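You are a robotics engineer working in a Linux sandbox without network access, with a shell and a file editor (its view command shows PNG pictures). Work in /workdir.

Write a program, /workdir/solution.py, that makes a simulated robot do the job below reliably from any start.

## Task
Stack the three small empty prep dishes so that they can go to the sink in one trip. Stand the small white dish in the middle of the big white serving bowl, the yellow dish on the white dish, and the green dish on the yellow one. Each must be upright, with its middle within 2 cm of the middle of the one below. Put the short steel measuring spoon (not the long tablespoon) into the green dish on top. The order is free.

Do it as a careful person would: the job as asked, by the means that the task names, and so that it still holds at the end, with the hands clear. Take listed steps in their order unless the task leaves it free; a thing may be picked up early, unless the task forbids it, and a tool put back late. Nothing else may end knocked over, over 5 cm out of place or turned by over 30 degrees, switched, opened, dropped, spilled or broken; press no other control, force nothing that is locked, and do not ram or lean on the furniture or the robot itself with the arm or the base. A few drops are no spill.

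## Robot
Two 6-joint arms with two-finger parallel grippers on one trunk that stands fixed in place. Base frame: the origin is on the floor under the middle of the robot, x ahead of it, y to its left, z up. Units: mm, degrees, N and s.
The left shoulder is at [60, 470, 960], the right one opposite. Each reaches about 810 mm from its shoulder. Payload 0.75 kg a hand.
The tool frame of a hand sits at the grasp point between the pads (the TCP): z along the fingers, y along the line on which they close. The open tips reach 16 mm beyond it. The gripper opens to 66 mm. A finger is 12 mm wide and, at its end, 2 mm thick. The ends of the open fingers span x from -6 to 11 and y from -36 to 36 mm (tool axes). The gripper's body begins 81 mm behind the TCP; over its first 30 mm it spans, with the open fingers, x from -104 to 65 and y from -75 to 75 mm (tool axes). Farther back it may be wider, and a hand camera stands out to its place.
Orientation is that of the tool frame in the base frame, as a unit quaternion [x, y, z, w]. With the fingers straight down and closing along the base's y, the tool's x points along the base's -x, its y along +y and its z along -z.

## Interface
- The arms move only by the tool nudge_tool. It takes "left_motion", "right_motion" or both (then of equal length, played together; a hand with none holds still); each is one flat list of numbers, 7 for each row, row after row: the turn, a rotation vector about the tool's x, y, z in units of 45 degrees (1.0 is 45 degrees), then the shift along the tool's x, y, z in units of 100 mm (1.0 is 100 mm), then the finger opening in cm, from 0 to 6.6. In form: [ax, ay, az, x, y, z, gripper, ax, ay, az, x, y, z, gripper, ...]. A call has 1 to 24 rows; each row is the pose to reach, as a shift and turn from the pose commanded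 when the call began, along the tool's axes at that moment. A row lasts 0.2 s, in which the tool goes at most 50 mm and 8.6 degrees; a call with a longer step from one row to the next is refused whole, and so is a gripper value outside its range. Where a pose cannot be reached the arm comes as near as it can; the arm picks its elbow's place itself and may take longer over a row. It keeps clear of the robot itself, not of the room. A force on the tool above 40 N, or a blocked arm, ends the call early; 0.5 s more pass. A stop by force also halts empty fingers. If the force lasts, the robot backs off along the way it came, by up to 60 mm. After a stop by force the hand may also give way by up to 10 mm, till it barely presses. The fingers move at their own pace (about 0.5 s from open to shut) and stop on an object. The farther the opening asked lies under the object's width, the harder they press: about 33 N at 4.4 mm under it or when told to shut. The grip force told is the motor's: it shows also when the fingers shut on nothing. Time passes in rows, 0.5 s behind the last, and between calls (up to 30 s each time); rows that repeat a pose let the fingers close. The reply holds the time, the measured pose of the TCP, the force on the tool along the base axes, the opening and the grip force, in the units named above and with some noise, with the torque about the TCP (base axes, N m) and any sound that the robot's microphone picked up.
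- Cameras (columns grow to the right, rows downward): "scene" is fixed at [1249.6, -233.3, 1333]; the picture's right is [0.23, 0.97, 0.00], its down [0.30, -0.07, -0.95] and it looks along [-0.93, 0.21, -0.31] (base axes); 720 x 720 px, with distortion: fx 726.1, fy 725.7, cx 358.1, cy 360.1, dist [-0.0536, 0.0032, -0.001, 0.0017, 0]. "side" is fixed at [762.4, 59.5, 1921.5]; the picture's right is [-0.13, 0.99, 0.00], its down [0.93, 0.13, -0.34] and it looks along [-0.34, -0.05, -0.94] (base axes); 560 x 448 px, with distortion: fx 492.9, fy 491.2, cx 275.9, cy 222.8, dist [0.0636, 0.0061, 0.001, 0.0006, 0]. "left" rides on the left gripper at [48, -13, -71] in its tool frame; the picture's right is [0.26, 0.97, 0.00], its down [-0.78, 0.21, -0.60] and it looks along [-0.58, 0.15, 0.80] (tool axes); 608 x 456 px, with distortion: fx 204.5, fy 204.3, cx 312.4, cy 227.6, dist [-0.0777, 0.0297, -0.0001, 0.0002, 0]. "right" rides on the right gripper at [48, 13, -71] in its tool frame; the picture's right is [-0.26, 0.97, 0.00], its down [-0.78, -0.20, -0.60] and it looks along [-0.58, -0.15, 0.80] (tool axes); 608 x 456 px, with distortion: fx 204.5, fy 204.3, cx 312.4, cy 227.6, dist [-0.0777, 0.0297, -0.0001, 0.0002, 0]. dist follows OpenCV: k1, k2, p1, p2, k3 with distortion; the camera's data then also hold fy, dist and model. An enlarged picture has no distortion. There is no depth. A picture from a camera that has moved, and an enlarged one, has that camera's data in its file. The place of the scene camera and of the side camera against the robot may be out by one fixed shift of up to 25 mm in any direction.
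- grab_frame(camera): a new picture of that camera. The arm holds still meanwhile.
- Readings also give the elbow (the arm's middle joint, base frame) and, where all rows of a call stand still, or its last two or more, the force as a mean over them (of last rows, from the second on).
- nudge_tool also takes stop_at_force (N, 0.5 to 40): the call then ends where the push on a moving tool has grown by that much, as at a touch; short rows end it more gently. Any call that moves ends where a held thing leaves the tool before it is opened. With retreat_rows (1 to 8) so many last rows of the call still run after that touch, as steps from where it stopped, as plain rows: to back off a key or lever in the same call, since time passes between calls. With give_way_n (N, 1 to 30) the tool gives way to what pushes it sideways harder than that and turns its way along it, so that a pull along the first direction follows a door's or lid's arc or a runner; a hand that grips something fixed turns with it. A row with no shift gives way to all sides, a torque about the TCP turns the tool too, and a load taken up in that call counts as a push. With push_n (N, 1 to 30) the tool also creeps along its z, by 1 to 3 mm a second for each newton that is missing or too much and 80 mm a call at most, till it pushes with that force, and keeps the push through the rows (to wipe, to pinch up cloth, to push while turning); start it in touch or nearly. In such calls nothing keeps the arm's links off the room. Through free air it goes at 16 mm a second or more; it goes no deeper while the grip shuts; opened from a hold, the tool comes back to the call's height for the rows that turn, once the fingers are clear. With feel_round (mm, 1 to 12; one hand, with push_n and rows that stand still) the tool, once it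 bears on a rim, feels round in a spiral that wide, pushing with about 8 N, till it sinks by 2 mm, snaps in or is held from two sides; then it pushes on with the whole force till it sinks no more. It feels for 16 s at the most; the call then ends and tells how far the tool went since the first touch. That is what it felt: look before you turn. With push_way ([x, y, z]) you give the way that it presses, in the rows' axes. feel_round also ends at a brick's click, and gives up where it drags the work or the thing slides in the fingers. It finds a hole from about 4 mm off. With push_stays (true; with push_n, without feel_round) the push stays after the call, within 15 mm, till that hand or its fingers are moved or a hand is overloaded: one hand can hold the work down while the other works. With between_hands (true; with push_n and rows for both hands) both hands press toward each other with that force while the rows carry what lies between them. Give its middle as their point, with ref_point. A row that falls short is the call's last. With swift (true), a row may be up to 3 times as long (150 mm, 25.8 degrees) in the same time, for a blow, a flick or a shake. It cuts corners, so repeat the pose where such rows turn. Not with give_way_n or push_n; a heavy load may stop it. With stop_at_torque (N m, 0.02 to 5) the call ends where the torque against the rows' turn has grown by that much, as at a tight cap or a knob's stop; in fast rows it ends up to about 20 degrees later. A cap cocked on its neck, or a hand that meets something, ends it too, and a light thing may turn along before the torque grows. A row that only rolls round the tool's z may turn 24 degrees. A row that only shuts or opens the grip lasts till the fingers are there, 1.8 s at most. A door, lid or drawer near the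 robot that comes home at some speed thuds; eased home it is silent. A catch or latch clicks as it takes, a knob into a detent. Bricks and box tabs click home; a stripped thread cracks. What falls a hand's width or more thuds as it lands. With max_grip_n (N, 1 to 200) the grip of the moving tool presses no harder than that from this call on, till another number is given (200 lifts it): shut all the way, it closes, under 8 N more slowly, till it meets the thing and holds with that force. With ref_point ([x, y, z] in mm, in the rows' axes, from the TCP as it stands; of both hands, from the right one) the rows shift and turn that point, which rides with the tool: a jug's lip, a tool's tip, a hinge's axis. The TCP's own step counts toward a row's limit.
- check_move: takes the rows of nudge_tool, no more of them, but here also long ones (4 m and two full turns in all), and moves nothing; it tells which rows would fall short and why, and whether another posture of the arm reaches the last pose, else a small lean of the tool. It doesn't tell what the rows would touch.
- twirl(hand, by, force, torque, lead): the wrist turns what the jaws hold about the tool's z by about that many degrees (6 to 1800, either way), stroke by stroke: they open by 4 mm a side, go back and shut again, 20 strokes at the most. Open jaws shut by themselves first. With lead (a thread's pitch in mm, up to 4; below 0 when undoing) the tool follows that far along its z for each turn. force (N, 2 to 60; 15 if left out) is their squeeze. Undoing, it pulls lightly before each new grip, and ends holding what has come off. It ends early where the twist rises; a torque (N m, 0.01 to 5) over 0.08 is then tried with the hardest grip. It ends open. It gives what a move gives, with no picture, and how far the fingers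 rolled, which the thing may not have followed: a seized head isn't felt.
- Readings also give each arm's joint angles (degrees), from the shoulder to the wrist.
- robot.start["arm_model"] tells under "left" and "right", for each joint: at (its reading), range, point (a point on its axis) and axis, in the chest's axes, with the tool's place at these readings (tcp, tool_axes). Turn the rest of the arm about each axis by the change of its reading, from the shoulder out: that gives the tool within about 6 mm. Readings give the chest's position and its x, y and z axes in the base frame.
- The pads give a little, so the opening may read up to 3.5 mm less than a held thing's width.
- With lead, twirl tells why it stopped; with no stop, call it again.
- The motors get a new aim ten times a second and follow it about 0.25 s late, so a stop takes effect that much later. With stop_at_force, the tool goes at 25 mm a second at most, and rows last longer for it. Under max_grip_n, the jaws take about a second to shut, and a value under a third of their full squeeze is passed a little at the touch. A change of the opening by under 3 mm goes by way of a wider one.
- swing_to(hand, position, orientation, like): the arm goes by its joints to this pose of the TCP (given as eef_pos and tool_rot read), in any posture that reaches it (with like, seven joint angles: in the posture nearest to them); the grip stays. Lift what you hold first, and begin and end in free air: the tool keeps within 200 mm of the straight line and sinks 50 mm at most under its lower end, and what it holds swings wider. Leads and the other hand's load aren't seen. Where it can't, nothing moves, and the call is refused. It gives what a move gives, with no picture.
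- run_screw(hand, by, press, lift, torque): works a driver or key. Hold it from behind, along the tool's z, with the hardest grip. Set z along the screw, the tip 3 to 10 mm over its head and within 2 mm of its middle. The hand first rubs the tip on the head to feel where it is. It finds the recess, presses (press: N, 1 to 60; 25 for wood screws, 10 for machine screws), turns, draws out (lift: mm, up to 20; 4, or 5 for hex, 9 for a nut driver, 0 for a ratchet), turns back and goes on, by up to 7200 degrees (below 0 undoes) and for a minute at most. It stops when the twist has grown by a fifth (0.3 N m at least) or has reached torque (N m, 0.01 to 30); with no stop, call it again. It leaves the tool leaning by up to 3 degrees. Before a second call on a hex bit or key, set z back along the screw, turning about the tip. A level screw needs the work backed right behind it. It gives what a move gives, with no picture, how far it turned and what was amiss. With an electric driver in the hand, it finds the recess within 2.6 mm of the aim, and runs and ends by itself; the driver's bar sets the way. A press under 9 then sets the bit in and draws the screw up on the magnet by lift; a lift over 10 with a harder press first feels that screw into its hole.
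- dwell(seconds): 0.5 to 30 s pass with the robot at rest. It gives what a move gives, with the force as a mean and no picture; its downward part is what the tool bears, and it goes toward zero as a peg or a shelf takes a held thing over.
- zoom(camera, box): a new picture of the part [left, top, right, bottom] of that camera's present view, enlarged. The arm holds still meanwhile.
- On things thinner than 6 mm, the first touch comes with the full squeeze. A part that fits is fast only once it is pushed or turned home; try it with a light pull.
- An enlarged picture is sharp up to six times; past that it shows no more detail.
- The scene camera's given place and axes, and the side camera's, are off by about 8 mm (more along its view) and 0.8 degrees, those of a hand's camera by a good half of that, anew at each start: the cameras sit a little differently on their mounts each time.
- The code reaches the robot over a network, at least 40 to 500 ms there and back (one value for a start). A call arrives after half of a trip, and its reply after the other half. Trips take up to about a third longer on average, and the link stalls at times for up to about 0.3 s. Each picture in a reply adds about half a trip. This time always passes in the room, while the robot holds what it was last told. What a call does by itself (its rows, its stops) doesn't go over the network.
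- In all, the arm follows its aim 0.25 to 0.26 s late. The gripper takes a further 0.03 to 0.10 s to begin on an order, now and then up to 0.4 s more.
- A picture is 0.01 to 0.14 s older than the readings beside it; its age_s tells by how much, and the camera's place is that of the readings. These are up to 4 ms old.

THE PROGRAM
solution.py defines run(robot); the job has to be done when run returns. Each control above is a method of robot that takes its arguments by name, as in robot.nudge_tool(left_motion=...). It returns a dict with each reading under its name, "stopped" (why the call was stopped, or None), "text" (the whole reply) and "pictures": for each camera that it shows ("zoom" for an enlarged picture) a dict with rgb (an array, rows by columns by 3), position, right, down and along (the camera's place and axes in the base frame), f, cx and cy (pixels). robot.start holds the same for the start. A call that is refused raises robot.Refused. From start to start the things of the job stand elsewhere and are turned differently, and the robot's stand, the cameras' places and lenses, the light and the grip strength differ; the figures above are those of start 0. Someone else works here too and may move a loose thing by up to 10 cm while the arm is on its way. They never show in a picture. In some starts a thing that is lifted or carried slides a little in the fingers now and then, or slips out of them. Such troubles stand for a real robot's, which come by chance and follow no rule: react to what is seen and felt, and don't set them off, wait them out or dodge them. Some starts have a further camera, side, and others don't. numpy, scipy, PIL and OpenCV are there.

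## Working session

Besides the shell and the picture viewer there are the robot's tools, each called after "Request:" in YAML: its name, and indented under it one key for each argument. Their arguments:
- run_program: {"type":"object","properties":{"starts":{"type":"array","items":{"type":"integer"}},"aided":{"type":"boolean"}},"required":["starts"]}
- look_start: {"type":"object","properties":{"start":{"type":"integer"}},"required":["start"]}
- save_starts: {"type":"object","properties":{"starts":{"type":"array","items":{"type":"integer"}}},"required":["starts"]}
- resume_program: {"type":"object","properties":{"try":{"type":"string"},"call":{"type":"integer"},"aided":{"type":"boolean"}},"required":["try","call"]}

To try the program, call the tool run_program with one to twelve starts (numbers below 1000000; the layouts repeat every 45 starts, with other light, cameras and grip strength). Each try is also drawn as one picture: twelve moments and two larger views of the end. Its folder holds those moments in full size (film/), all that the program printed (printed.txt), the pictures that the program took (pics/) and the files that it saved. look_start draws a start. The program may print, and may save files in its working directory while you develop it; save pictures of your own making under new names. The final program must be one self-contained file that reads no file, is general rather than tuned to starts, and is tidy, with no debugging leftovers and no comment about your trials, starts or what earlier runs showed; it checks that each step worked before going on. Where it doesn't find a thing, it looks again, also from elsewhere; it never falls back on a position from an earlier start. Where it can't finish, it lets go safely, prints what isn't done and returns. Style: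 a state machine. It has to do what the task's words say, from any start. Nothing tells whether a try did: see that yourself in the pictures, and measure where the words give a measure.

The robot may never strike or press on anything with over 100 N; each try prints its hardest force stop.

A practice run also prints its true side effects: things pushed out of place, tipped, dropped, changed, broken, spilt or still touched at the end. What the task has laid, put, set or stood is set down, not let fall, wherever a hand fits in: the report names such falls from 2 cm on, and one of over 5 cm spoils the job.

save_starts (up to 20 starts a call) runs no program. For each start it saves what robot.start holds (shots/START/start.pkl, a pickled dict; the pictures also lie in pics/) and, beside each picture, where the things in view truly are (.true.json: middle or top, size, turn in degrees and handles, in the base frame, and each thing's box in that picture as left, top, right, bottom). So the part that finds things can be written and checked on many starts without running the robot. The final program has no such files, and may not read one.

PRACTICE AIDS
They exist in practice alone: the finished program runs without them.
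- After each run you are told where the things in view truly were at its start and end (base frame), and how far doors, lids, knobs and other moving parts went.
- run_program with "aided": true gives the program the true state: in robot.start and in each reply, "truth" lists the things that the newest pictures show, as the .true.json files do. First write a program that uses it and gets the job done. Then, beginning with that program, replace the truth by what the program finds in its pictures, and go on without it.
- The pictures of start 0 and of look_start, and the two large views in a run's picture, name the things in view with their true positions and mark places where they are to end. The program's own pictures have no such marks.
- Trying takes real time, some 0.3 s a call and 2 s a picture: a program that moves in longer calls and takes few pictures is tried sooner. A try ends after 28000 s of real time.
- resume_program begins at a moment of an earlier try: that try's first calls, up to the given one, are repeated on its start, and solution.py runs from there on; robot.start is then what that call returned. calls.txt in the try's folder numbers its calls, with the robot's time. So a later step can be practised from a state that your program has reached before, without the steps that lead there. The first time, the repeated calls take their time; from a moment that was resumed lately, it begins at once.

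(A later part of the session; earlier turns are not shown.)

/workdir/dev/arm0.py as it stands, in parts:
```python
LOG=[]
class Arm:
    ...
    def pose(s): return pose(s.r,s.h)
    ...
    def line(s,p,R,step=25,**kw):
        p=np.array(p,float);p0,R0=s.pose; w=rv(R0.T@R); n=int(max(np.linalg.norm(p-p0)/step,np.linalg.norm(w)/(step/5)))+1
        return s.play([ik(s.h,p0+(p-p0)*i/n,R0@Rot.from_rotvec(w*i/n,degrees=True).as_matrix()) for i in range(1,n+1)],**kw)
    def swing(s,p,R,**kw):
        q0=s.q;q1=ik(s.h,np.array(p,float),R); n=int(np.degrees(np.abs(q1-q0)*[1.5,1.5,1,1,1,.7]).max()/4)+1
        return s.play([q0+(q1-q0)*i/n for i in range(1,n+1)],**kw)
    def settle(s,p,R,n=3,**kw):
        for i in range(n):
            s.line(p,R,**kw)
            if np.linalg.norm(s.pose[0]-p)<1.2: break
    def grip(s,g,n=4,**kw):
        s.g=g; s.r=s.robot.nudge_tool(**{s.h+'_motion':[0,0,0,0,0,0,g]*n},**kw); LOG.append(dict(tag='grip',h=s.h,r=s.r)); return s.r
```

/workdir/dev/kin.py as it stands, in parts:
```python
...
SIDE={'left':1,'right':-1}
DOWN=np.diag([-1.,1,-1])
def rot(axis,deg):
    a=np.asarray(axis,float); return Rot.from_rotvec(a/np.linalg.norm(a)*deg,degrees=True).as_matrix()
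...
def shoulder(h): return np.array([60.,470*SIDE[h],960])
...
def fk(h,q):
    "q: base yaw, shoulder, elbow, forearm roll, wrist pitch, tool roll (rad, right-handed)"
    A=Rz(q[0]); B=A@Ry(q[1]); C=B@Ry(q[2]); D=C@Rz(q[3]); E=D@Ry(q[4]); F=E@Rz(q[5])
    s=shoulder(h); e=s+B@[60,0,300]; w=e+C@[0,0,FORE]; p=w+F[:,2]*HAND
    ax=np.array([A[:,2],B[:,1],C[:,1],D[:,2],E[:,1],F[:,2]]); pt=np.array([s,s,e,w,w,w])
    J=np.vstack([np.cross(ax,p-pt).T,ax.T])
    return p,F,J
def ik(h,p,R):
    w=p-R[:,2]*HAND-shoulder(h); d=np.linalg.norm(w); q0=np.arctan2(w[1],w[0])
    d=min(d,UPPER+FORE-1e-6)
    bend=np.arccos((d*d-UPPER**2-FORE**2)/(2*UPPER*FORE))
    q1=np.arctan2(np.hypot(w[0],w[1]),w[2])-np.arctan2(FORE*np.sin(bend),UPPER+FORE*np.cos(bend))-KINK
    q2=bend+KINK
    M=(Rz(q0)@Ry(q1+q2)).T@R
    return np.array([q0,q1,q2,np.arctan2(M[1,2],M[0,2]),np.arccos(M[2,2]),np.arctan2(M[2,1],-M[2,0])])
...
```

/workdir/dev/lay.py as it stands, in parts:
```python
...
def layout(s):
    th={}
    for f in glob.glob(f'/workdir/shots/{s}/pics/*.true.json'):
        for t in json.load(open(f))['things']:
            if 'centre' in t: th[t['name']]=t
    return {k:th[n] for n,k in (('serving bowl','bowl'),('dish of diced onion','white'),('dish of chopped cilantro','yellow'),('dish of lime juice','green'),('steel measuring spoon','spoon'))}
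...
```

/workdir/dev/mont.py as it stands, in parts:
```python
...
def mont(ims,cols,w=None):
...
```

```bash
cd /workdir; cat $(ls -d runs/* | tail -1)/printed.txt
```

```text
540 [ 0.4 -1.9 -7.7] [-6.7, -2.6, 1.8] [0.1 1.1 0.5 0.1 0.3 0.1]
560 [-0.8 -0.6 -1.5] [-20.6, -12.0, -6.4] [0.1 1.1 0.6 0.1 0.3 0.1]
570 [ 0.2  0.2 -2.2] [-21.2, -12.8, -7.3] [0.1 1.1 0.6 0.1 0.3 0.1]
580 [-0.2  0.7  0.2] [-24.5, -13.0, -8.7] [0.1 1.1 0.5 0.1 0.2 0.1]
570 [-0.4  0.1 -7.1] [27.3, 16.3, 5.6] [0.1 1.2 0.3 0.1 0.2 0.1]
585 [ 1.7 -0.6  1. ] [-24.5, -14.4, -8.2] [0.1 1.1 0.2 0.1 0.2 0.1]
590 [-0.2  0.3 -0.4] [-26.4, -14.5, -9.1] [0.1 1.1 0.2 0.1 0.2 0.1]
580 [ 1.3  1.  -1.8] [28.9, 15.6, 7.8] [0.1 1.3 0.4 0.1 0.2 0.1]
595 [0.3 0.  0.6] [-27.2, -14.9, -9.0] [0.1 1.3 0.4 0.1 0.2 0.1]
600 [-0.2  1.9 -0.1] [-24.6, -15.3, -8.5] [0.1 1.2 0.3 0.1 0.2 0.1]
590 [-1.3 -1.  -1.9] [24.4, 13.4, 4.5] [0.1 1.  0.1 0.1 0.2 0.1]
603 [0.5 0.1 2.9] [-22.0, -13.5, -5.9] [0.1 1.  0.1 0.1 0.1 0.1]
595 [ 0.8  1.  -3.4] [30.9, 18.5, 7.5] [0.1 1.3 0.3 0.  0.2 0.1]
560 [-3.5 -2.3 -0.3] [24.0, 14.2, 4.5] [0.1 1.2 0.2 0.1 0.2 0.1]
480 [[-0.5 -2.7 -0.7 -0.4 -0.4 -1.   0.5  0.8  0.2  0.6 -0.1  0.8  1.   0.   0.1  1.8]
 [ 0.1 -0.4 -0.6  0.3 -0.9 -0.4  0.7  0.3 -0.3  0.1 -0.5  0.6 -0.7 -1.7 -0.2 -0.5]
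 [-2.  -0.4 -1.7  0.6  0.8  1.2 -0.1 -0.5  0.9 -0.2  0.6  0.6  0.2 -0.2  0.5  1.1]
 [ 0.  -0.3  0.1 -0.1  0.  -0.  -0.1  0.   0.  -0.1 -0.1  0.4 -0.3  0.   0.2 -0.2]
 [ 0.1  0.2 -0.3 -0.1  0.1  0.2  0.1  0.1  0.1 -0.1 -0.1  0.  -0.1  0.  -0.2 -0.2]
 [-0.   0.  -0.   0.1 -0.   0.1 -0.   0.1 -0.   0.1  0.1  0.1  0.1  0.1  0.   0.1]] [[ 2.6 -6.3  0.5 -8.3 -8.6  8.3]
 [ 1.1 12.7  4.   0.2  1.4  0.4]]
560 [[ 0.2 -0.1  0.5  1.2  1.   0.3  1.4 -0.7  0.8  0.  -0.6 -1.7  0.7  0.5  0.3 -1.6]
 [ 1.1 -1.   0.7  1.6  0.2  0.5  0.8  1.1 -0.3  0.9  1.2  0.8 -0.3 -0.6 -0.4 -1.6]
 [-0.2  1.5 -5.   1.8 -3.  -0.4  1.2  0.1  1.1 -1.7  2.2  0.7 -0.3  0.4 -1.3 -2.2]
 [ 0.4  0.1 -0.1  0.2 -0.4 -0.   0.2 -0.   0.1 -0.2 -0.   0.1 -0.1  0.  -0.2 -0.2]
 [ 0.   0.3  0.1 -0.2  0.2  0.3 -0.4 -0.1 -0.2  0.4 -0.1 -0.1  0.1  0.2  0.   0.5]
 [ 0.1  0.2  0.1  0.  -0.   0.   0.  -0.1 -0.  -0.  -0.   0.  -0.   0.   0.   0.1]] [[  0.9 -12.6   6.2  -3.3 -11.8   1.2]
 [  1.1  11.9   2.7   0.1   1.6   0.5]]
585 [[ 0.4  0.3  0.   0.  -0.  -1.1  0.1  0.2 -0.7 -0.1 -0.4  0.4  0.1  0.4  1.3 -0.2]
 [-0.6 -0.7 -1.8 -0.   0.2 -0.5  0.4  0.4 -0.1 -0.4  0.7  0.2  0.4  0.3  0.3  0.6]
 [-2.7 -0.4  1.3 -0.5  0.7 -0.4 -0.3  1.2  0.6  0.5  0.5  1.2  1.2 -0.7  0.6 -1.9]
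 [-0.2  0.4  0.   0.2 -0.1  0.2  0.3 -0.1 -0.1 -0.1 -0.2  0.2 -0.1 -0.   0.   0. ]
 [ 0.1  0.  -0.1 -0.2 -0.2 -0.   0.   0.1  0.3  0.3 -0.3 -0.2 -0.2 -0.3  0.2  0.2]
 [-0.1 -0.2 -0.2  0.   0.   0.   0.1  0.1 -0.1 -0.1 -0.   0.   0.   0.1  0.   0. ]] [[  1.4 -12.1   5.7  -4.1 -11.    2.5]
 [  1.   15.3   5.    0.1   2.7   0.4]]
```

```bash
cd /workdir; cat > dev/exp3.py <<'E'
NAMES={'bowl':'serving bowl','white':'dish of diced onion','yellow':'dish of chopped cilantro','green':'dish of lime juice','spoon':'steel measuring spoon'}
UP=np.array([0,0,1.])
def run(robot):
    A={h:Arm(robot,h) for h in SIDE}
    np.set_printoptions(suppress=True,precision=1,linewidth=200)
    T={}; out=open('out.txt','w')
    def upd(r):
        for t in r.get('truth',[]):
            for k,n in NAMES.items():
                if t['name']==n and 'centre' in t: T[k]=t
    upd(robot.start); sc=robot.start['pictures']['scene']
    def pic(a,tag,cam=None,box=None):
        r=robot.zoom(camera=cam or a.h,box=box) if box else robot.grab_frame(camera=cam or a.h); upd(r)
        LOG.append(dict(tag=tag,pic=list(r['pictures'].values())[0],cam=cam or a.h,h=a.h,pose=a.pose,T=dict(T),opening=a.r[a.h+'_opening']))
    def zoomat(a,p,size,tag):
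        v=p-sc['position']; z=v@sc['along']; u=sc['cx']+sc['f']*v@sc['right']/z; w=sc['cy']+sc['f']*v@sc['down']/z; s=sc['f']*size/z/2
        pic(a,tag,'scene',[max(0,int(u-s)),int(w-s),min(720,int(u+s)),int(w+s)])
    def C(k): return np.array(T[k]['centre'])
    def say(a,k,t): print(k,t,C(k),'tilt',T[k]['tilt'],'open',a.r[a.h+'_opening'],a.r[a.h+'_finger_force'],'tcp',a.pose[0],a.r[a.h+'_contact_force'],file=out)
    def grasp(h,top,th,sg,depth,turn=0):
        d=top-shoulder(h); psi=np.degrees(np.arctan2(d[1],d[0]))+turn
        R=rot(UP,psi)@rot([0,1,0],-th)@DOWN; f=rot(UP,psi)[:,0]
        tip=top-sg*42*R[:,1]-UP*depth+f*depth*np.tan(np.radians(th))*0.5
        return tip-16*R[:,2],R
    A['right'].swing([260,-400,1160],DOWN)
    for lvl,(k,h,th,sg,depth,turn) in enumerate((('white','left',15,1,18,-30),('yellow','left',48,1,14,-15),('green','right',30,-1,16,20))):
        a=A[h]; top=C(k)+UP*23; p,R=grasp(h,top,th,sg,depth,turn); back=(shoulder(h)-p)*[1,1,0]; back/=np.linalg.norm(back)
        a.swing(p+UP*150+back*90,R,g=3.0); pic(a,k+' far')
        a.line(p+UP*80+back*40,R); pic(a,k+' mid')
        a.settle(p+UP*35+back*5,R); pic(a,k+' hover'); zoomat(a,top,200,k+' z hover')
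        a.settle(p,R); pic(a,k+' at'); say(a,k,'at')
        a.grip(0); pic(a,k+' shut'); say(a,k,'shut'); zoomat(a,top,160,k+' z shut')
        a.line(p+UP*25,R); pic(a,k+' lift'); say(a,k,'lift'); zoomat(a,top+UP*20,160,k+' z lift')
        off=R.T@(C(k)+UP*23-a.pose[0])
        a.line(p+UP*130+back*70,R); pic(a,k+' high'); say(a,k,'high')
        goal=C('bowl')*[1,1,0]+UP*(918+46*(lvl+1))
        p,R=grasp(h,goal,th,sg,depth,turn); p=goal-R@off; back=(shoulder(h)-p)*[1,1,0]; back/=np.linalg.norm(back)
        a.swing(p*[1,1,0]+UP*1110+back*90,R); pic(a,k+' over'); say(a,k,'over')
        a.line(p+UP*40+back*10,R); pic(a,k+' down40'); say(a,k,'40')
        for hgt in (20,10,10,5,2,0,-2):
            err=goal+UP*(hgt-23)-C(k); a.line(a.pose[0]+err if hgt>2 else a.pose[0]-UP*2.5,R); pic(a,k+f' down{hgt}'); say(a,k,hgt)
            if hgt in(5,-2): zoomat(a,goal,260,k+' z down')
        a.grip(2.0); pic(a,k+' open'); say(a,k,'open')
        p=a.pose[0]; a.line(p+UP*35+back*5,R); pic(a,k+' left'); say(a,k,'left')
        a.line(p*[1,1,0]+UP*1110+back*70,R,g=6.6); pic(a,k+' away')
        R=rot(UP,-45*SIDE[h])@rot([0,1,0],-15)@DOWN
        a.swing(goal*[1,1,0]+UP*1150+back*130,R); pic(a,k+' survey'); zoomat(a,goal,260,k+' z end')
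        if lvl==1: a.swing([260,400,1160],DOWN)
    pickle.dump(LOG,open('log.pkl','wb'))
E
cat dev/kin.py dev/arm0.py dev/exp3.py > solution.py
```

```text
(no output)
```

Request:
run_program:
  starts: [0]
  aided: true

```text
start 0: the program ran to its end; ended at 120 s after 150 calls; force stops 0; side effects: none; picture: runs/007_start0/film.png
truly, at the start (base frame, mm): dish of diced onion middle [354.0, 303.0, 933.0], turned 103.0 degrees; serving bowl top [460.0, -18.0, 918.0], turned -90.0 degrees; dish of chopped cilantro middle [704.0, 138.0, 933.0], turned -153.0 degrees; dish of lime juice middle [592.0, -230.0, 933.0], turned -88.0 degrees; steel measuring spoon middle [504.0, -345.0, 919.0], turned 178.0 degrees; serving bowl middle [460.0, -18.0, 960.0], turned -90.0 degrees
truly, at the end (base frame, mm): dish of diced onion middle [461.0, -21.0, 941.0], turned 86.0 degrees; serving bowl top [460.0, -18.0, 918.0], turned -90.0 degrees; dish of chopped cilantro middle [462.0, -16.0, 987.0], turned -169.0 degrees; dish of lime juice middle [462.0, -15.0, 1033.0], turned -68.0 degrees; steel measuring spoon middle [504.0, -345.0, 919.0], turned 178.0 degrees; serving bowl middle [460.0, -18.0, 960.0], turned -90.0 degrees; potato masher middle [610.0, 402.0, 940.0], turned -90.0 degrees; black phone middle [728.0, -254.0, 914.0], turned -85.0 degrees
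truly, parts that move: third worktop cupboard drawer slides from 0 (shut) to 340 (open) mm: 0 at the start, 0 to 0 on the way, 0 at the end; second worktop cupboard drawer slides from 0 (shut) to 340 (open) mm: 0 at the start, 0 to 0 on the way, 0 at the end; fourth worktop cupboard drawer slides from 0 (shut) to 340 (open) mm: 0 at the start, 0 to 0 on the way, 0 at the end
```

```bash
cd /workdir; cat $(ls -d runs/* | tail -1)/out.txt
```

```text
white at [354. 303. 933.] tilt 0 open 29.9 0.0 tcp [316.4 283.3 954.5] [1.6, -0.1, 7.7]
white shut [353. 305. 933.] tilt 0 open 5.4 33.3 tcp [316.4 283.  954.2] [0.7, 1.0, 8.5]
white lift [351. 307. 952.] tilt 3 open 5.4 33.0 tcp [315.7 284.8 975.9] [0.8, -2.2, -11.4]
white high [ 296.  347. 1061.] tilt 3 open 5.4 32.1 tcp [ 260.4  324.9 1084.4] [2.1, -1.9, -11.2]
white over [ 409.   52. 1076.] tilt 4 open 5.4 32.7 tcp [ 367.9   43.  1099.8] [-16.2, 23.0, -17.9]
white 40 [451.  -9. 977.] tilt 4 open 5.4 32.7 tcp [ 410.1  -17.6 1002. ] [-3.5, 6.2, -1.1]
white 20 [459. -15. 959.] tilt 4 open 5.4 33.2 tcp [418.3 -24.5 984. ] [-9.4, 11.2, -3.3]
white 10 [461. -19. 943.] tilt 3 open 5.4 32.8 tcp [420.2 -28.4 968.5] [6.5, -8.2, 1.8]
white 10 [459. -17. 961.] tilt 3 open 5.4 32.6 tcp [418.9 -26.7 984.6] [-1.7, 2.5, -4.4]
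white 5 [461. -20. 943.] tilt 3 open 5.4 32.5 tcp [419.8 -28.6 966.5] [19.3, -24.3, 3.2]
white 2 [461. -20. 943.] tilt 3 open 5.4 32.8 tcp [420.  -28.9 966.4] [18.8, -23.8, 4.3]
white 0 [461. -21. 941.] tilt 0 open 5.4 33.0 tcp [419.5 -29.9 962.9] [8.4, -10.7, 8.9]
white -2 [461. -21. 941.] tilt 0 open 5.4 33.3 tcp [419.3 -29.4 963.1] [-1.0, 1.3, -5.2]
white open [461. -21. 941.] tilt 0 open 19.4 0.0 tcp [419.  -29.4 964. ] [-3.8, 5.9, -7.0]
white left [461. -21. 941.] tilt 0 open 19.4 0.1 tcp [413.1 -22.  998.9] [-9.8, 12.3, -4.0]
yellow at [704. 138. 933.] tilt 0 open 29.6 0.1 tcp [672.8 110.1 953.4] [-11.4, 5.5, 2.7]
yellow shut [698. 141. 934.] tilt 2 open 7.5 32.9 tcp [673.1 110.6 953.5] [-24.5, 12.5, -1.0]
yellow lift [700. 140. 959.] tilt 3 open 6.8 32.9 tcp [673.8 110.8 979.6] [-4.1, 3.0, -11.5]
yellow high [ 638.  176. 1060.] tilt 2 open 6.8 32.7 tcp [ 611.5  146.3 1081.6] [24.6, -12.8, 3.2]
yellow over [ 407.   55. 1097.] tilt 3 open 6.8 33.0 tcp [ 371.    37.4 1118.7] [13.3, -14.1, 6.5]
yellow 40 [ 456.  -10. 1017.] tilt 2 open 6.8 32.7 tcp [ 420.3  -27.2 1037.9] [-13.0, 16.2, -7.1]
yellow 20 [ 460.  -17. 1006.] tilt 2 open 6.8 32.9 tcp [ 424.6  -34.9 1027.6] [-12.7, 16.5, -4.7]
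yellow 10 [459. -18. 992.] tilt 2 open 6.8 31.8 tcp [ 423.4  -35.2 1013.6] [1.6, -2.7, 3.3]
yellow 10 [461. -19. 998.] tilt 3 open 6.8 33.3 tcp [ 424.8  -36.1 1019.5] [-0.2, -1.1, -11.0]
yellow 5 [460. -17. 994.] tilt 3 open 6.8 32.9 tcp [ 423.9  -34.5 1015.4] [15.8, -18.0, -0.4]
yellow 2 [461. -16. 990.] tilt 3 open 6.8 33.3 tcp [ 424.9  -33.4 1011.7] [2.6, -3.0, 5.3]
yellow 0 [461. -16. 989.] tilt 3 open 6.8 33.5 tcp [ 425.3  -33.2 1010. ] [2.6, -2.4, 7.5]
yellow -2 [462. -16. 989.] tilt 3 open 6.8 33.4 tcp [ 425.7  -33.5 1009.9] [3.4, -5.2, 9.7]
yellow open [462. -16. 987.] tilt 0 open 19.7 0.2 tcp [ 425.5  -33.4 1009.8] [2.3, -1.9, 1.0]
yellow left [462. -16. 987.] tilt 0 open 19.7 0.1 tcp [ 423.2  -29.2 1049.1] [-1.3, 0.6, -9.6]
green at [ 592. -230.  933.] tilt 0 open 29.9 0.0 tcp [ 559.5 -202.3  952.6] [-16.2, -6.8, -2.1]
green shut [ 589. -233.  933.] tilt 0 open 5.4 33.3 tcp [ 559.3 -202.3  952.7] [-15.5, -6.6, 0.3]
green lift [ 588. -233.  949.] tilt 1 open 5.4 33.0 tcp [ 559.1 -202.3  969.4] [2.3, 1.7, -10.8]
green high [ 528. -266. 1069.] tilt 1 open 5.4 32.7 tcp [ 498.5 -237.2 1088.5] [4.3, 3.0, -9.5]
green over [ 404.  -85. 1088.] tilt 0 open 5.4 32.9 tcp [ 366.4  -71.7 1107.4] [-9.8, -13.2, -11.0]
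green 40 [ 451.  -22. 1072.] tilt 0 open 5.8 33.4 tcp [ 413.1   -8.7 1091.4] [-16.7, -19.9, -14.1]
green 20 [ 460.  -18. 1054.] tilt 1 open 5.4 33.2 tcp [ 422.3   -4.3 1073.5] [0.9, 1.7, 4.9]
green 10 [ 461.  -18. 1041.] tilt 0 open 5.4 33.2 tcp [ 423.3   -3.7 1060.6] [-4.6, -5.5, -1.3]
green 10 [ 460.  -17. 1041.] tilt 0 open 5.4 33.2 tcp [ 422.2   -2.7 1060.4] [17.0, 17.8, 4.5]
green 5 [ 461.  -17. 1040.] tilt 1 open 5.4 33.2 tcp [ 422.3   -2.6 1058.9] [19.6, 23.2, 6.0]
green 2 [ 460.  -16. 1040.] tilt 1 open 5.4 33.1 tcp [ 422.1   -2.5 1059.3] [10.1, 12.3, 0.5]
green 0 [ 460.  -17. 1040.] tilt 1 open 5.4 32.9 tcp [ 422.3   -2.5 1059.7] [10.4, 12.9, 0.6]
green -2 [ 461.  -15. 1033.] tilt 0 open 5.4 33.2 tcp [ 423.3   -1.4 1052.4] [-16.3, -18.9, -9.0]
green open [ 462.  -15. 1033.] tilt 0 open 19.7 0.2 tcp [ 424.    -0.7 1054.3] [-10.9, -13.8, -4.7]
green left [ 462.  -15. 1033.] tilt 0 open 19.7 0.0 tcp [ 422.8   -3.9 1090.5] [-11.1, -12.1, -7.3]
```

```bash
cd /workdir; python3 - <<'E'
import sys;sys.path.insert(0,'/workdir/dev')
from kin import *; from mont import *
L=pickle.load(open('/workdir/runs/007_start0/log.pkl','rb'))
P={e['tag']:e['pic']['rgb'][...,::-1] for e in L if 'pic' in e}
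cv2.imwrite('/tmp/m1.jpg',mont([lab(P[f'{k} {t}'],k+' '+t) for t in ('mid','hover','lift','over','down20','survey') for k in('white','yellow','green') ],3,1700))
E
```

```text
(no output)
```

View /tmp/m1.jpg

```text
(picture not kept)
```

```bash
cd /workdir; python3 - <<'E'
import sys;sys.path.insert(0,'/workdir/dev')
from kin import *
np.set_printoptions(suppress=True,precision=2,linewidth=220)
L=pickle.load(open('/workdir/runs/007_start0/log.pkl','rb'))
last={}
for e in L:
    if 'pic' in e:
        if e['cam']!='scene' and ('down' in e['tag'] or 'hover' in e['tag'] or ' at' in e['tag']) and 'yellow' not in e['tag']: print('      ^',e['tag'])
        continue
    h=e['h'];q=ik(h,*pose(e['r'],h))
    if 'want' in e and h in last:
        d=np.degrees(e['want']-last[h]); 
        if np.abs(d).max()<9: print(h[0],'want',d[[1,2,4]],'got',np.degrees(q-last[h])[[1,2,4]],'e',np.degrees(e['e'])[[1,2,4]],'c,w',np.degrees(e['x'][1]),np.degrees(e['x'][2]),'dz',(pose(e['r'],h)[0]-fk(h,e['want'])[0])[2].round(1), e['r'][h+'_joint angles'][1:4:2])
    last[h]=q
E
```

```text
l want [ 0.23 -0.05 -0.07] got [ 0.58 -0.72  0.15] e [ 0.74  0.04 -1.49] c,w [0.15 0.79] [0.25 0.25] dz 1.7 [-15.0, 120.8]
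l want [-0.35  0.67 -0.22] got [-0.3   0.33 -0.15] e [-0.69  0.84 -1.44] c,w [0.13 0.81] [0.34 0.32] dz 1.6 [-15.3, 121.3]
      ^ white hover
l want [ 3.31  4.25 -7.26] got [ 3.09  4.25 -7.15] e [ 1.16  0.65 -1.51] c,w [0.23 0.84] [0.34 0.32] dz 1.0 [-12.2, 125.4]
      ^ white at
l want [-1.64 -3.38  5.07] got [-1.41 -3.2   5.38] e [-0.84 -0.16 -1.14] c,w [0.12 0.89] [0.25 0.35] dz -2.6 [-13.6, 122.3]
      ^ white down40
l want [ 5.97 -8.41  1.79] got [ 3.45 -3.09 -0.92] e [ 0.67 -1.88  0.14] c,w [0.22 0.85] [-2.24  0.37] dz -1.3 [55.5, 15.8]
      ^ white down20
l want [ 0.43  0.74 -1.23] got [ 0.5   2.06 -2.33] e [ 1.   -3.19  1.14] c,w [0.2  0.84] [-2.86  0.1 ] dz -7.5 [55.9, 18.0]
      ^ white down10
l want [-0.04 -1.47  1.22] got [ 0.36 -3.83  2.69] e [-1.04 -0.6  -0.58] c,w [0.   1.03] [-2.05  0.21] dz 8.1 [56.3, 14.1]
      ^ white down10
l want [-2.02  6.92 -4.38] got [-1.55  6.6  -4.35] e [-1.5  -1.51  0.18] c,w [-0.2   1.13] [-1.89  0.26] dz -3.1 [54.5, 21.2]
      ^ white down5
l want [-1.1   2.65 -1.71] got [-0.85  1.72 -1.21] e [-1.58 -0.7  -0.31] c,w [-0.28  1.17] [-1.57  0.34] dz 2.4 [53.8, 22.7]
      ^ white down2
l want [ 0.03  0.4  -0.26] got [ 0.06  0.56 -0.51] e [ 0.86 -1.39  0.23] c,w [-0.28  1.17] [-1.61  0.33] dz -1.0 [53.9, 23.2]
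      ^ white down0
l want [-0.27  0.99 -0.66] got [-1.32  2.57 -1.59] e [-0.39 -2.86  0.99] c,w [0.03 1.01] [-2.07  0.26] dz 2.7 [52.6, 25.7]
      ^ white down-2
l want [ 0.5  -1.09  0.5 ] got [ 1.18 -2.49  1.61] e [ 0.47 -0.82 -0.67] c,w [-0.72  1.52] [-0.26  1.25] dz -0.2 [48.2, 40.6]
l want [-0.68  1.4  -1.11] got [-0.71  2.4  -1.27] e [-2.21  0.   -0.67] c,w [-0.71  1.51] [-0.7   0.85] dz -6.9 [47.5, 42.9]
l want [ 2.2   1.6  -4.43] got [ 1.66  2.37 -4.71] e [ 1.34 -0.61 -0.45] c,w [-0.53  1.64] [-0.98  0.7 ] dz 1.7 [49.1, 45.5]
l want [ 0.54 -0.77  0.28] got [ 0.39 -0.57  0.11] e [ 1.26 -1.88  0.16] c,w [-0.49  1.67] [-1.05  0.74] dz 0.7 [49.6, 44.8]
l want [-0.27 -4.12  4.21] got [-0.13 -4.78  4.67] e [-2.3  -1.13 -0.39] c,w [-0.54  1.71] [-0.8   0.65] dz 1.9 [49.5, 39.8]
l want [ 1.91 -0.88 -1.53] got [ 2.02 -1.16 -1.1 ] e [ 0.51 -0.92 -1.02] c,w [-0.71  1.28] [-0.38  0.67] dz -0.3 [25.4, 72.9]
l want [ 0.35  1.32 -1.86] got [ 0.52  1.74 -1.81] e [ 0.39 -0.13 -0.86] c,w [-0.76  1.25] [-0.56  0.53] dz -5.0 [25.8, 74.9]
l want [-0.31 -0.2  -0.12] got [-0.14 -0.6   0.12] e [-2.17 -0.69 -1.07] c,w [-0.83  1.32] [-0.46  0.47] dz 0.9 [25.6, 74.3]
l want [-0.06  1.23 -1.13] got [-0.23  1.12 -0.88] e [-1.98  0.12 -1.15] c,w [-0.79  1.28] [-0.43  0.49] dz 1.9 [25.5, 75.3]
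l want [ 0.11  0.32 -0.37] got [ 0.17  0.36 -0.26] e [ 0.43  0.02 -1.08] c,w [-0.8   1.26] [-0.44  0.49] dz -1.2 [25.6, 75.8]
l want [ 0.04  0.5  -0.66] got [-0.    0.47 -0.66] e [ 0.51  0.08 -1.  ] c,w [-0.79  1.27] [-0.43  0.49] dz 0.8 [25.6, 76.2]
l want [ 0.14  0.21 -0.24] got [-0.02  0.19 -0.5 ] e [ 0.65  0.08 -0.74] c,w [-0.76  1.3 ] [-0.43  0.49] dz 2.4 [25.6, 76.3]
l want [-2.08 -3.55  5.6 ] got [-2.34 -3.7   5.54] e [-1.8  -0.78 -0.31] c,w [-0.67  1.24] [-0.37  0.47] dz 4.3 [23.2, 72.7]
r want [ 7.87 -3.33 -4.66] got [ 7.81 -3.15 -4.72] e [ 0.46 -0.3  -1.11] c,w [-0.49  0.93] [0.33 0.58] dz -0.7 [22.9, 77.1]
      ^ green hover
r want [ 2.59  2.61 -5.13] got [ 2.49  3.31 -5.34] e [ 0.54  0.21 -0.93] c,w [-0.45  0.94] [-0.02  0.28] dz -3.2 [25.3, 80.5]
r want [ 0.1 -0.7  0.2] got [ 0.03 -0.29 -0.02] e [ 0.56 -0.7  -0.18] c,w [-0.42  0.95] [-0.14  0.38] dz -1.7 [25.4, 80.0]
r want [ 0.07 -0.4   0.23] got [ 0.05 -0.18  0.1 ] e [ 0.54 -0.74 -0.09] c,w [-0.42  0.95] [-0.19  0.41] dz -1.3 [25.5, 79.9]
      ^ green at
r want [-1.22 -3.04  3.82] got [-0.1  -3.55  4.9 ] e [-2.49 -0.09 -1.24] c,w [-0.97  1.48] [-0.01  0.37] dz -9.5 [25.4, 76.3]
      ^ green down40
r want [ 1.05  2.11 -3.43] got [ 0.71  2.66 -4.17] e [ 0.58 -0.11 -0.81] c,w [-0.92  1.35] [-0.22  0.22] dz 1.1 [29.1, 50.9]
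      ^ green down20
r want [ 0.01  1.92 -1.37] got [ 0.37  1.63 -1.3 ] e [ 0.21  0.3  -1.08] c,w [-0.92  1.35] [-0.12  0.26] dz -1.9 [29.5, 52.5]
      ^ green down10
r want [-0.23  0.05  0.03] got [-0.11  0.27 -0.31] e [-2.39 -0.07 -0.74] c,w [-0.97  1.4 ] [-0.18  0.24] dz -2.2 [29.4, 52.6]
      ^ green down10
r want [-0.33  1.14 -0.79] got [-0.14  0.56 -0.55] e [-2.57  0.65 -1.28] c,w [-1.02  1.45] [-0.04  0.28] dz 1.5 [29.2, 53.3]
      ^ green down5
r want [ 0.02  0.42 -0.31] got [-0.   -0.08  0.07] e [-2.55  0.74 -1.51] c,w [-1.02  1.45] [0.07 0.31] dz 2.9 [29.2, 53.3]
      ^ green down2
r want [ 0.02  0.42 -0.31] got [ 0.   -0.04  0.  ] e [-2.53  0.84 -1.56] c,w [-1.02  1.45] [0.16 0.33] dz 2.9 [29.2, 53.3]
      ^ green down0
r want [ 0.06  0.31 -0.2 ] got [ 0.52  0.41 -0.52] e [-0.03  0.38 -1.01] c,w [-1.16  1.32] [0.14 0.32] dz -4.8 [29.8, 53.6]
      ^ green down-2
r want [ 0.43 -7.51  6.94] got [ 0.73 -8.16  6.96] e [-0.14  0.46 -0.9 ] c,w [-1.3   1.26] [0.49 0.23] dz 1.2 [30.8, 44.6]
```

```bash
cd /workdir; python3 - <<'E'
import sys;sys.path.insert(0,'/workdir/dev')
from kin import *; from mont import *; from lay import layout
def proj(P,X):
    v=X-P['position']; z=v@P['along']; x=v@P['right']/z; y=v@P['down']/z; r=x*x+y*y; k=P.get('dist',np.zeros(5)); s=1+k[0]*r+k[1]*r*r
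    return P['cx']+P['f']*x*s,P['cy']+P['f']*y*s
ims=[]
for s in range(45):
    P=pickle.load(open(f'shots/{s}/start.pkl','rb'))['pictures']['side']; b=layout(s)['bowl']['centre']
    xs=np.arange(b[0]+380,b[0]-230,-2.4); ys=np.arange(b[1]+480,b[1]-480,-2.4)
    X=np.stack(list(np.meshgrid(xs,ys,indexing='ij'))+[np.full((len(xs),len(ys)),940.)],-1)
    u,v=proj(P,X); ims.append(lab(cv2.remap(P['rgb'][...,::-1].copy(),u.astype('f4'),v.astype('f4'),cv2.INTER_LINEAR),s))
cv2.imwrite('/tmp/m1.jpg',mont(ims,6,2000))
E
```

```text
(no output)
```

View /tmp/m1.jpg

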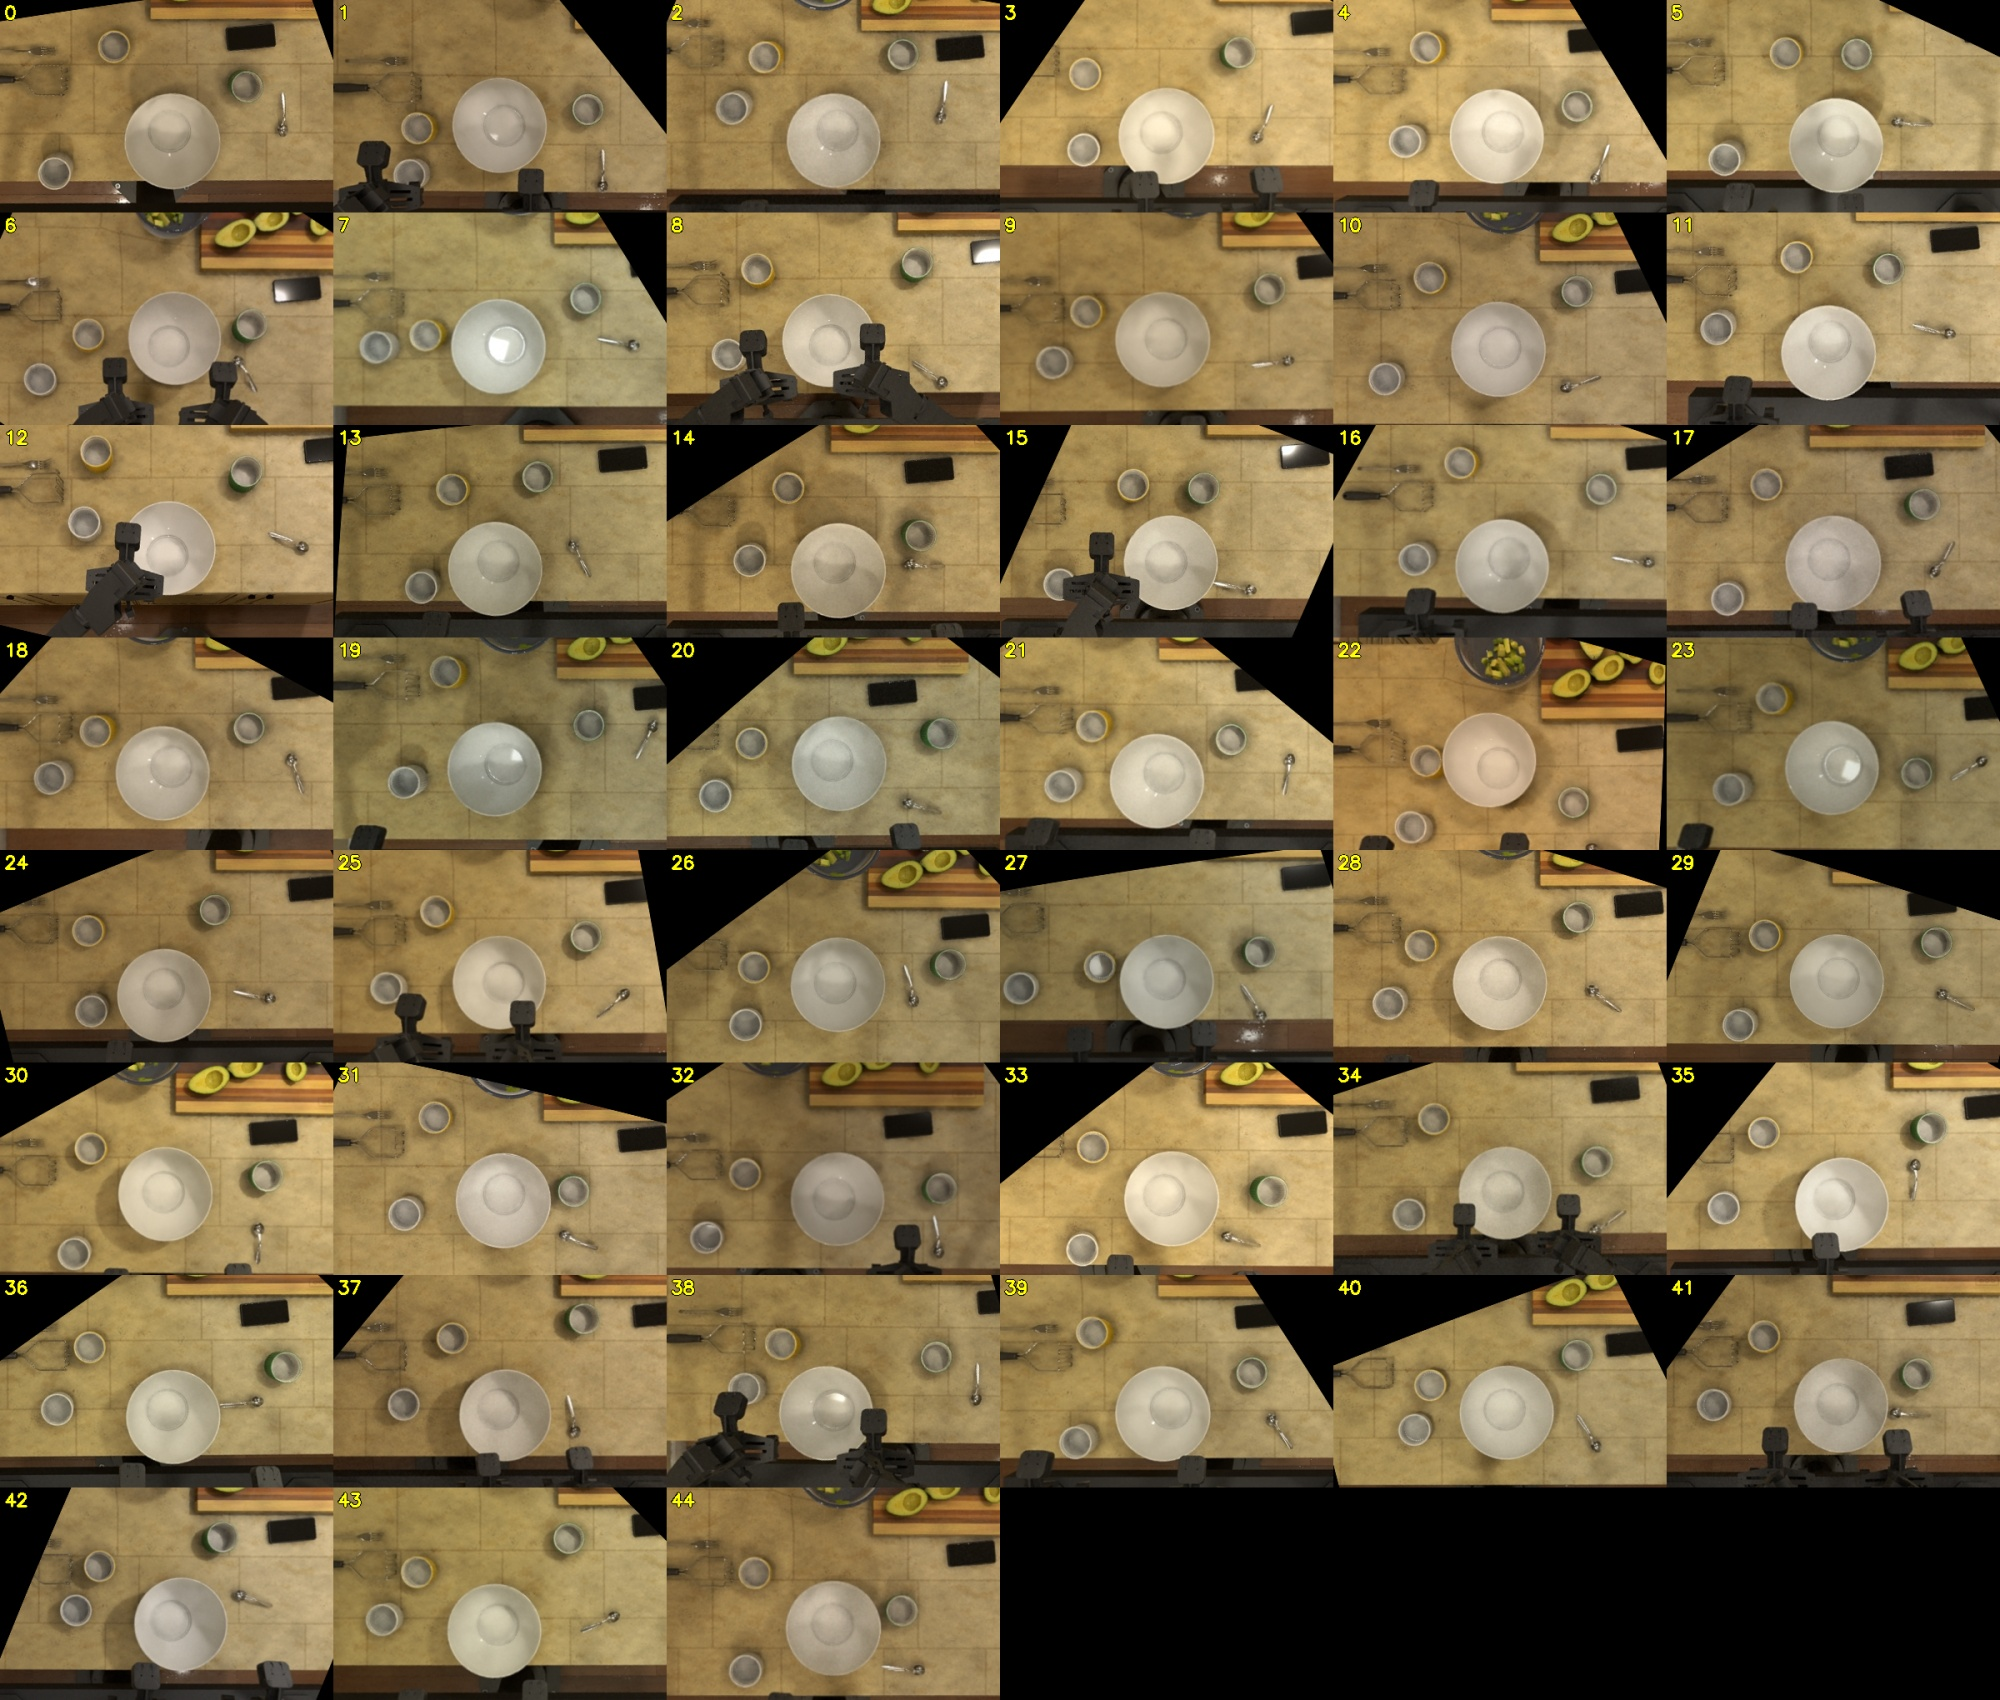

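```bash
cd /workdir; cat > dev/vis.py <<'E'
import cv2, numpy as np
from scipy.spatial.transform import Rotation as Rot
UP=np.array([0.,0,1])
def unit(v): return v/np.maximum(np.linalg.norm(v,axis=-1,keepdims=True),1e-9)
def arc(r,z,rho,a0,a1,n=24):
    a=np.radians(np.linspace(a0,a1,n)); return np.c_[r+rho*np.cos(a),z+rho*np.sin(a),np.cos(a),np.sin(a)]
G=dict(R=45.,rho=2.7,body0=43.3,body1=42.5,glaze=42.,glazez=0.,inner=39.6,innerz=-3.,foot=2.)
def dish_profile(): return np.vstack([arc(G['R']-G['rho'],-G['rho'],G['rho'],90,-2),arc(G['body1']-G['foot'],-46+G['foot'],G['foot'],-4,-90)])
class View:
    def __init__(s,pic,counter=None):
        s.rgb=cv2.GaussianBlur(pic['rgb'].astype(np.float32),(0,0),0.7); s.eye=np.array(pic['position'],float)
        s.axes=np.array([pic['right'],pic['down'],pic['along']],float); s.f=np.array([pic['f'],pic.get('fy',pic['f'])]); s.c=np.array([pic['cx'],pic['cy']])
        s.dist=np.array(pic.get('dist',np.zeros(5))); s.size=np.array(s.rgb.shape[1::-1])
    def project(s,X):
        v=(X-s.eye)@s.axes.T; z=np.maximum(v[...,2:],1e-3); m=np.clip(v[...,:2]/z,-3,3); r=(m*m).sum(-1,keepdims=True); k1,k2,p1,p2,_=s.dist
        x,y=m[...,:1],m[...,1:]
        m=m*(1+k1*r+k2*r*r)+np.concatenate([2*p1*x*y+p2*(r+2*x*x),p1*(r+2*y*y)+2*p2*x*y],-1)
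        return m*s.f+s.c
    def inside(s,uv,m=2): return ((uv>m)&(uv<s.size-1-m)).all(-1)
    def sample(s,img,uv):
        uv=uv.astype(np.float32); return cv2.remap(img,uv[...,0],uv[...,1],cv2.INTER_LINEAR,borderMode=cv2.BORDER_REPLICATE)
E
python3 - <<'E'
import sys,json;sys.path.insert(0,'/workdir/dev')
from kin import *; from mont import *; from vis import *
from scipy.optimize import least_squares
# manual study: rectify the zoom pictures around a fitted glaze circle
L=pickle.load(open('/workdir/runs/004_start0/log.pkl','rb'))
out=[]
for tag,c in (('zg',[592,-230,956.]),('zy',[704,138,956.])):
    P=[r for t,r in L if t==tag][0]['pictures']['zoom']; V=View(P); rgb=V.rgb
    col=((rgb[...,1]-rgb[...,0])>8) if tag=='zg' else (rgb[...,2]/(rgb[...,0]+5)<0.25)
    col=cv2.morphologyEx(col.astype(np.uint8),cv2.MORPH_CLOSE,np.ones((3,3)))
    n,lb,st,_=cv2.connectedComponentsWithStats(col); m=(lb==1+st[1:,4].argmax()).astype(np.uint8)
    cs,hi=cv2.findContours(m,cv2.RETR_CCOMP,cv2.CHAIN_APPROX_NONE); cs=sorted(cs,key=cv2.contourArea)[::-1]
    print(tag,[cv2.contourArea(x) for x in cs[:3]])
    pts=cs[1][:,0].astype(float); ph=np.linspace(0,2*np.pi,1500)
    ring=lambda c,r,z:c+np.c_[r*np.cos(ph),r*np.sin(ph),np.full_like(ph,z)]
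    from scipy.spatial import cKDTree
    c=np.array(c); e=cv2.fitEllipse(pts.astype('f4')); 
    u=V.project(c); c=c+(V.axes[0]*(e[0][0]-u[0])+V.axes[1]*(e[0][1]-u[1]))*np.linalg.norm(c-V.eye)/V.f[0]; d=unit(c-V.eye); a=unit(np.cross(d,UP)); b=np.cross(a,d)
    f=lambda x:cKDTree(V.project(ring(c+a*x[0]+b*x[1],x[2],0))).query(pts)[0]
    r=least_squares(f,[0,0,42],diff_step=1e-2,x_scale=1,loss='soft_l1'); r=least_squares(lambda x:f(x-[10,10,0]),[10,10,42],diff_step=1e-2,loss='soft_l1'); x=r.x-[10,10,0]; print('glaze radius',x,np.median(r.fun)); c=c+a*x[0]+b*x[1]
    # section through the axis, square to the view
    rr,zz=np.meshgrid(np.arange(-52,52,0.1),np.arange(8,-54,-0.1)); im=V.sample(rgb,V.project(c+rr[...,None]*a+zz[...,None]*UP))
    im=np.clip(im[...,::-1]*1.4,0,255).astype(np.uint8).copy()
    for r_ in (-45,-44,-43,-42,-40,40,42,43,44,45): cv2.line(im,(int((r_+52)*10),0),(int((r_+52)*10),620),(255,0,0) if abs(r_)%5==0 else (255,255,255),1)
    for z in (0,-10,-46): cv2.line(im,(0,(8-z)*10),(1040,(8-z)*10),(255,0,0),1)
    out.append(im)
    # near and far wall unrolled by height
    h=unit(d*[1,1,0]); 
    for r_,name in ((-42.8,'near'),(39.5,'far')):
        zs=np.arange(6,-52,-0.5); prof=V.sample(rgb,V.project(c+h*r_+zs[:,None,None]*UP+a*np.linspace(-2,2,9)[None,:,None])).mean(1).sum(1)
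        print(name,' '.join(f'{z:.0f}:{p:.0f}' for z,p in zip(zs[::2],prof[::2]) if name=='near' and z<-40 or name=='far' and z>-20))
cv2.imwrite('/tmp/m1.jpg',mont(out,2))
E
```

```text
zg [116203.0, 334.5, 155.0]
glaze radius [ 17.62367838 -10.1871194   29.14961616] 2.6730634552069787
near -41:365 -42:365 -43:365 -44:365 -45:365 -46:365 -47:365 -48:365 -49:365 -50:365 -51:365
far 6:377 5:375 4:373 3:375 2:379 1:379 0:372 -1:366 -2:356 -3:340 -4:324 -5:322 -6:315 -7:306 -8:300 -9:299 -10:294 -11:295 -12:300 -13:304 -14:300 -15:298 -16:298 -17:296 -18:296 -19:297
zy [125877.0, 64.0, 35.0]
glaze radius [ -0.81862648 -15.55209467  33.53167153] 2.08247923501479
near -41:307 -42:307 -43:308 -44:307 -45:307 -46:307 -47:307 -48:308 -49:308 -50:307 -51:307
far 6:264 5:242 4:243 3:246 2:262 1:286 0:295 -1:341 -2:327 -3:322 -4:315 -5:259 -6:232 -7:229 -8:229 -9:228 -10:227 -11:226 -12:215 -13:181 -14:186 -15:205 -16:206 -17:205 -18:203 -19:201
```

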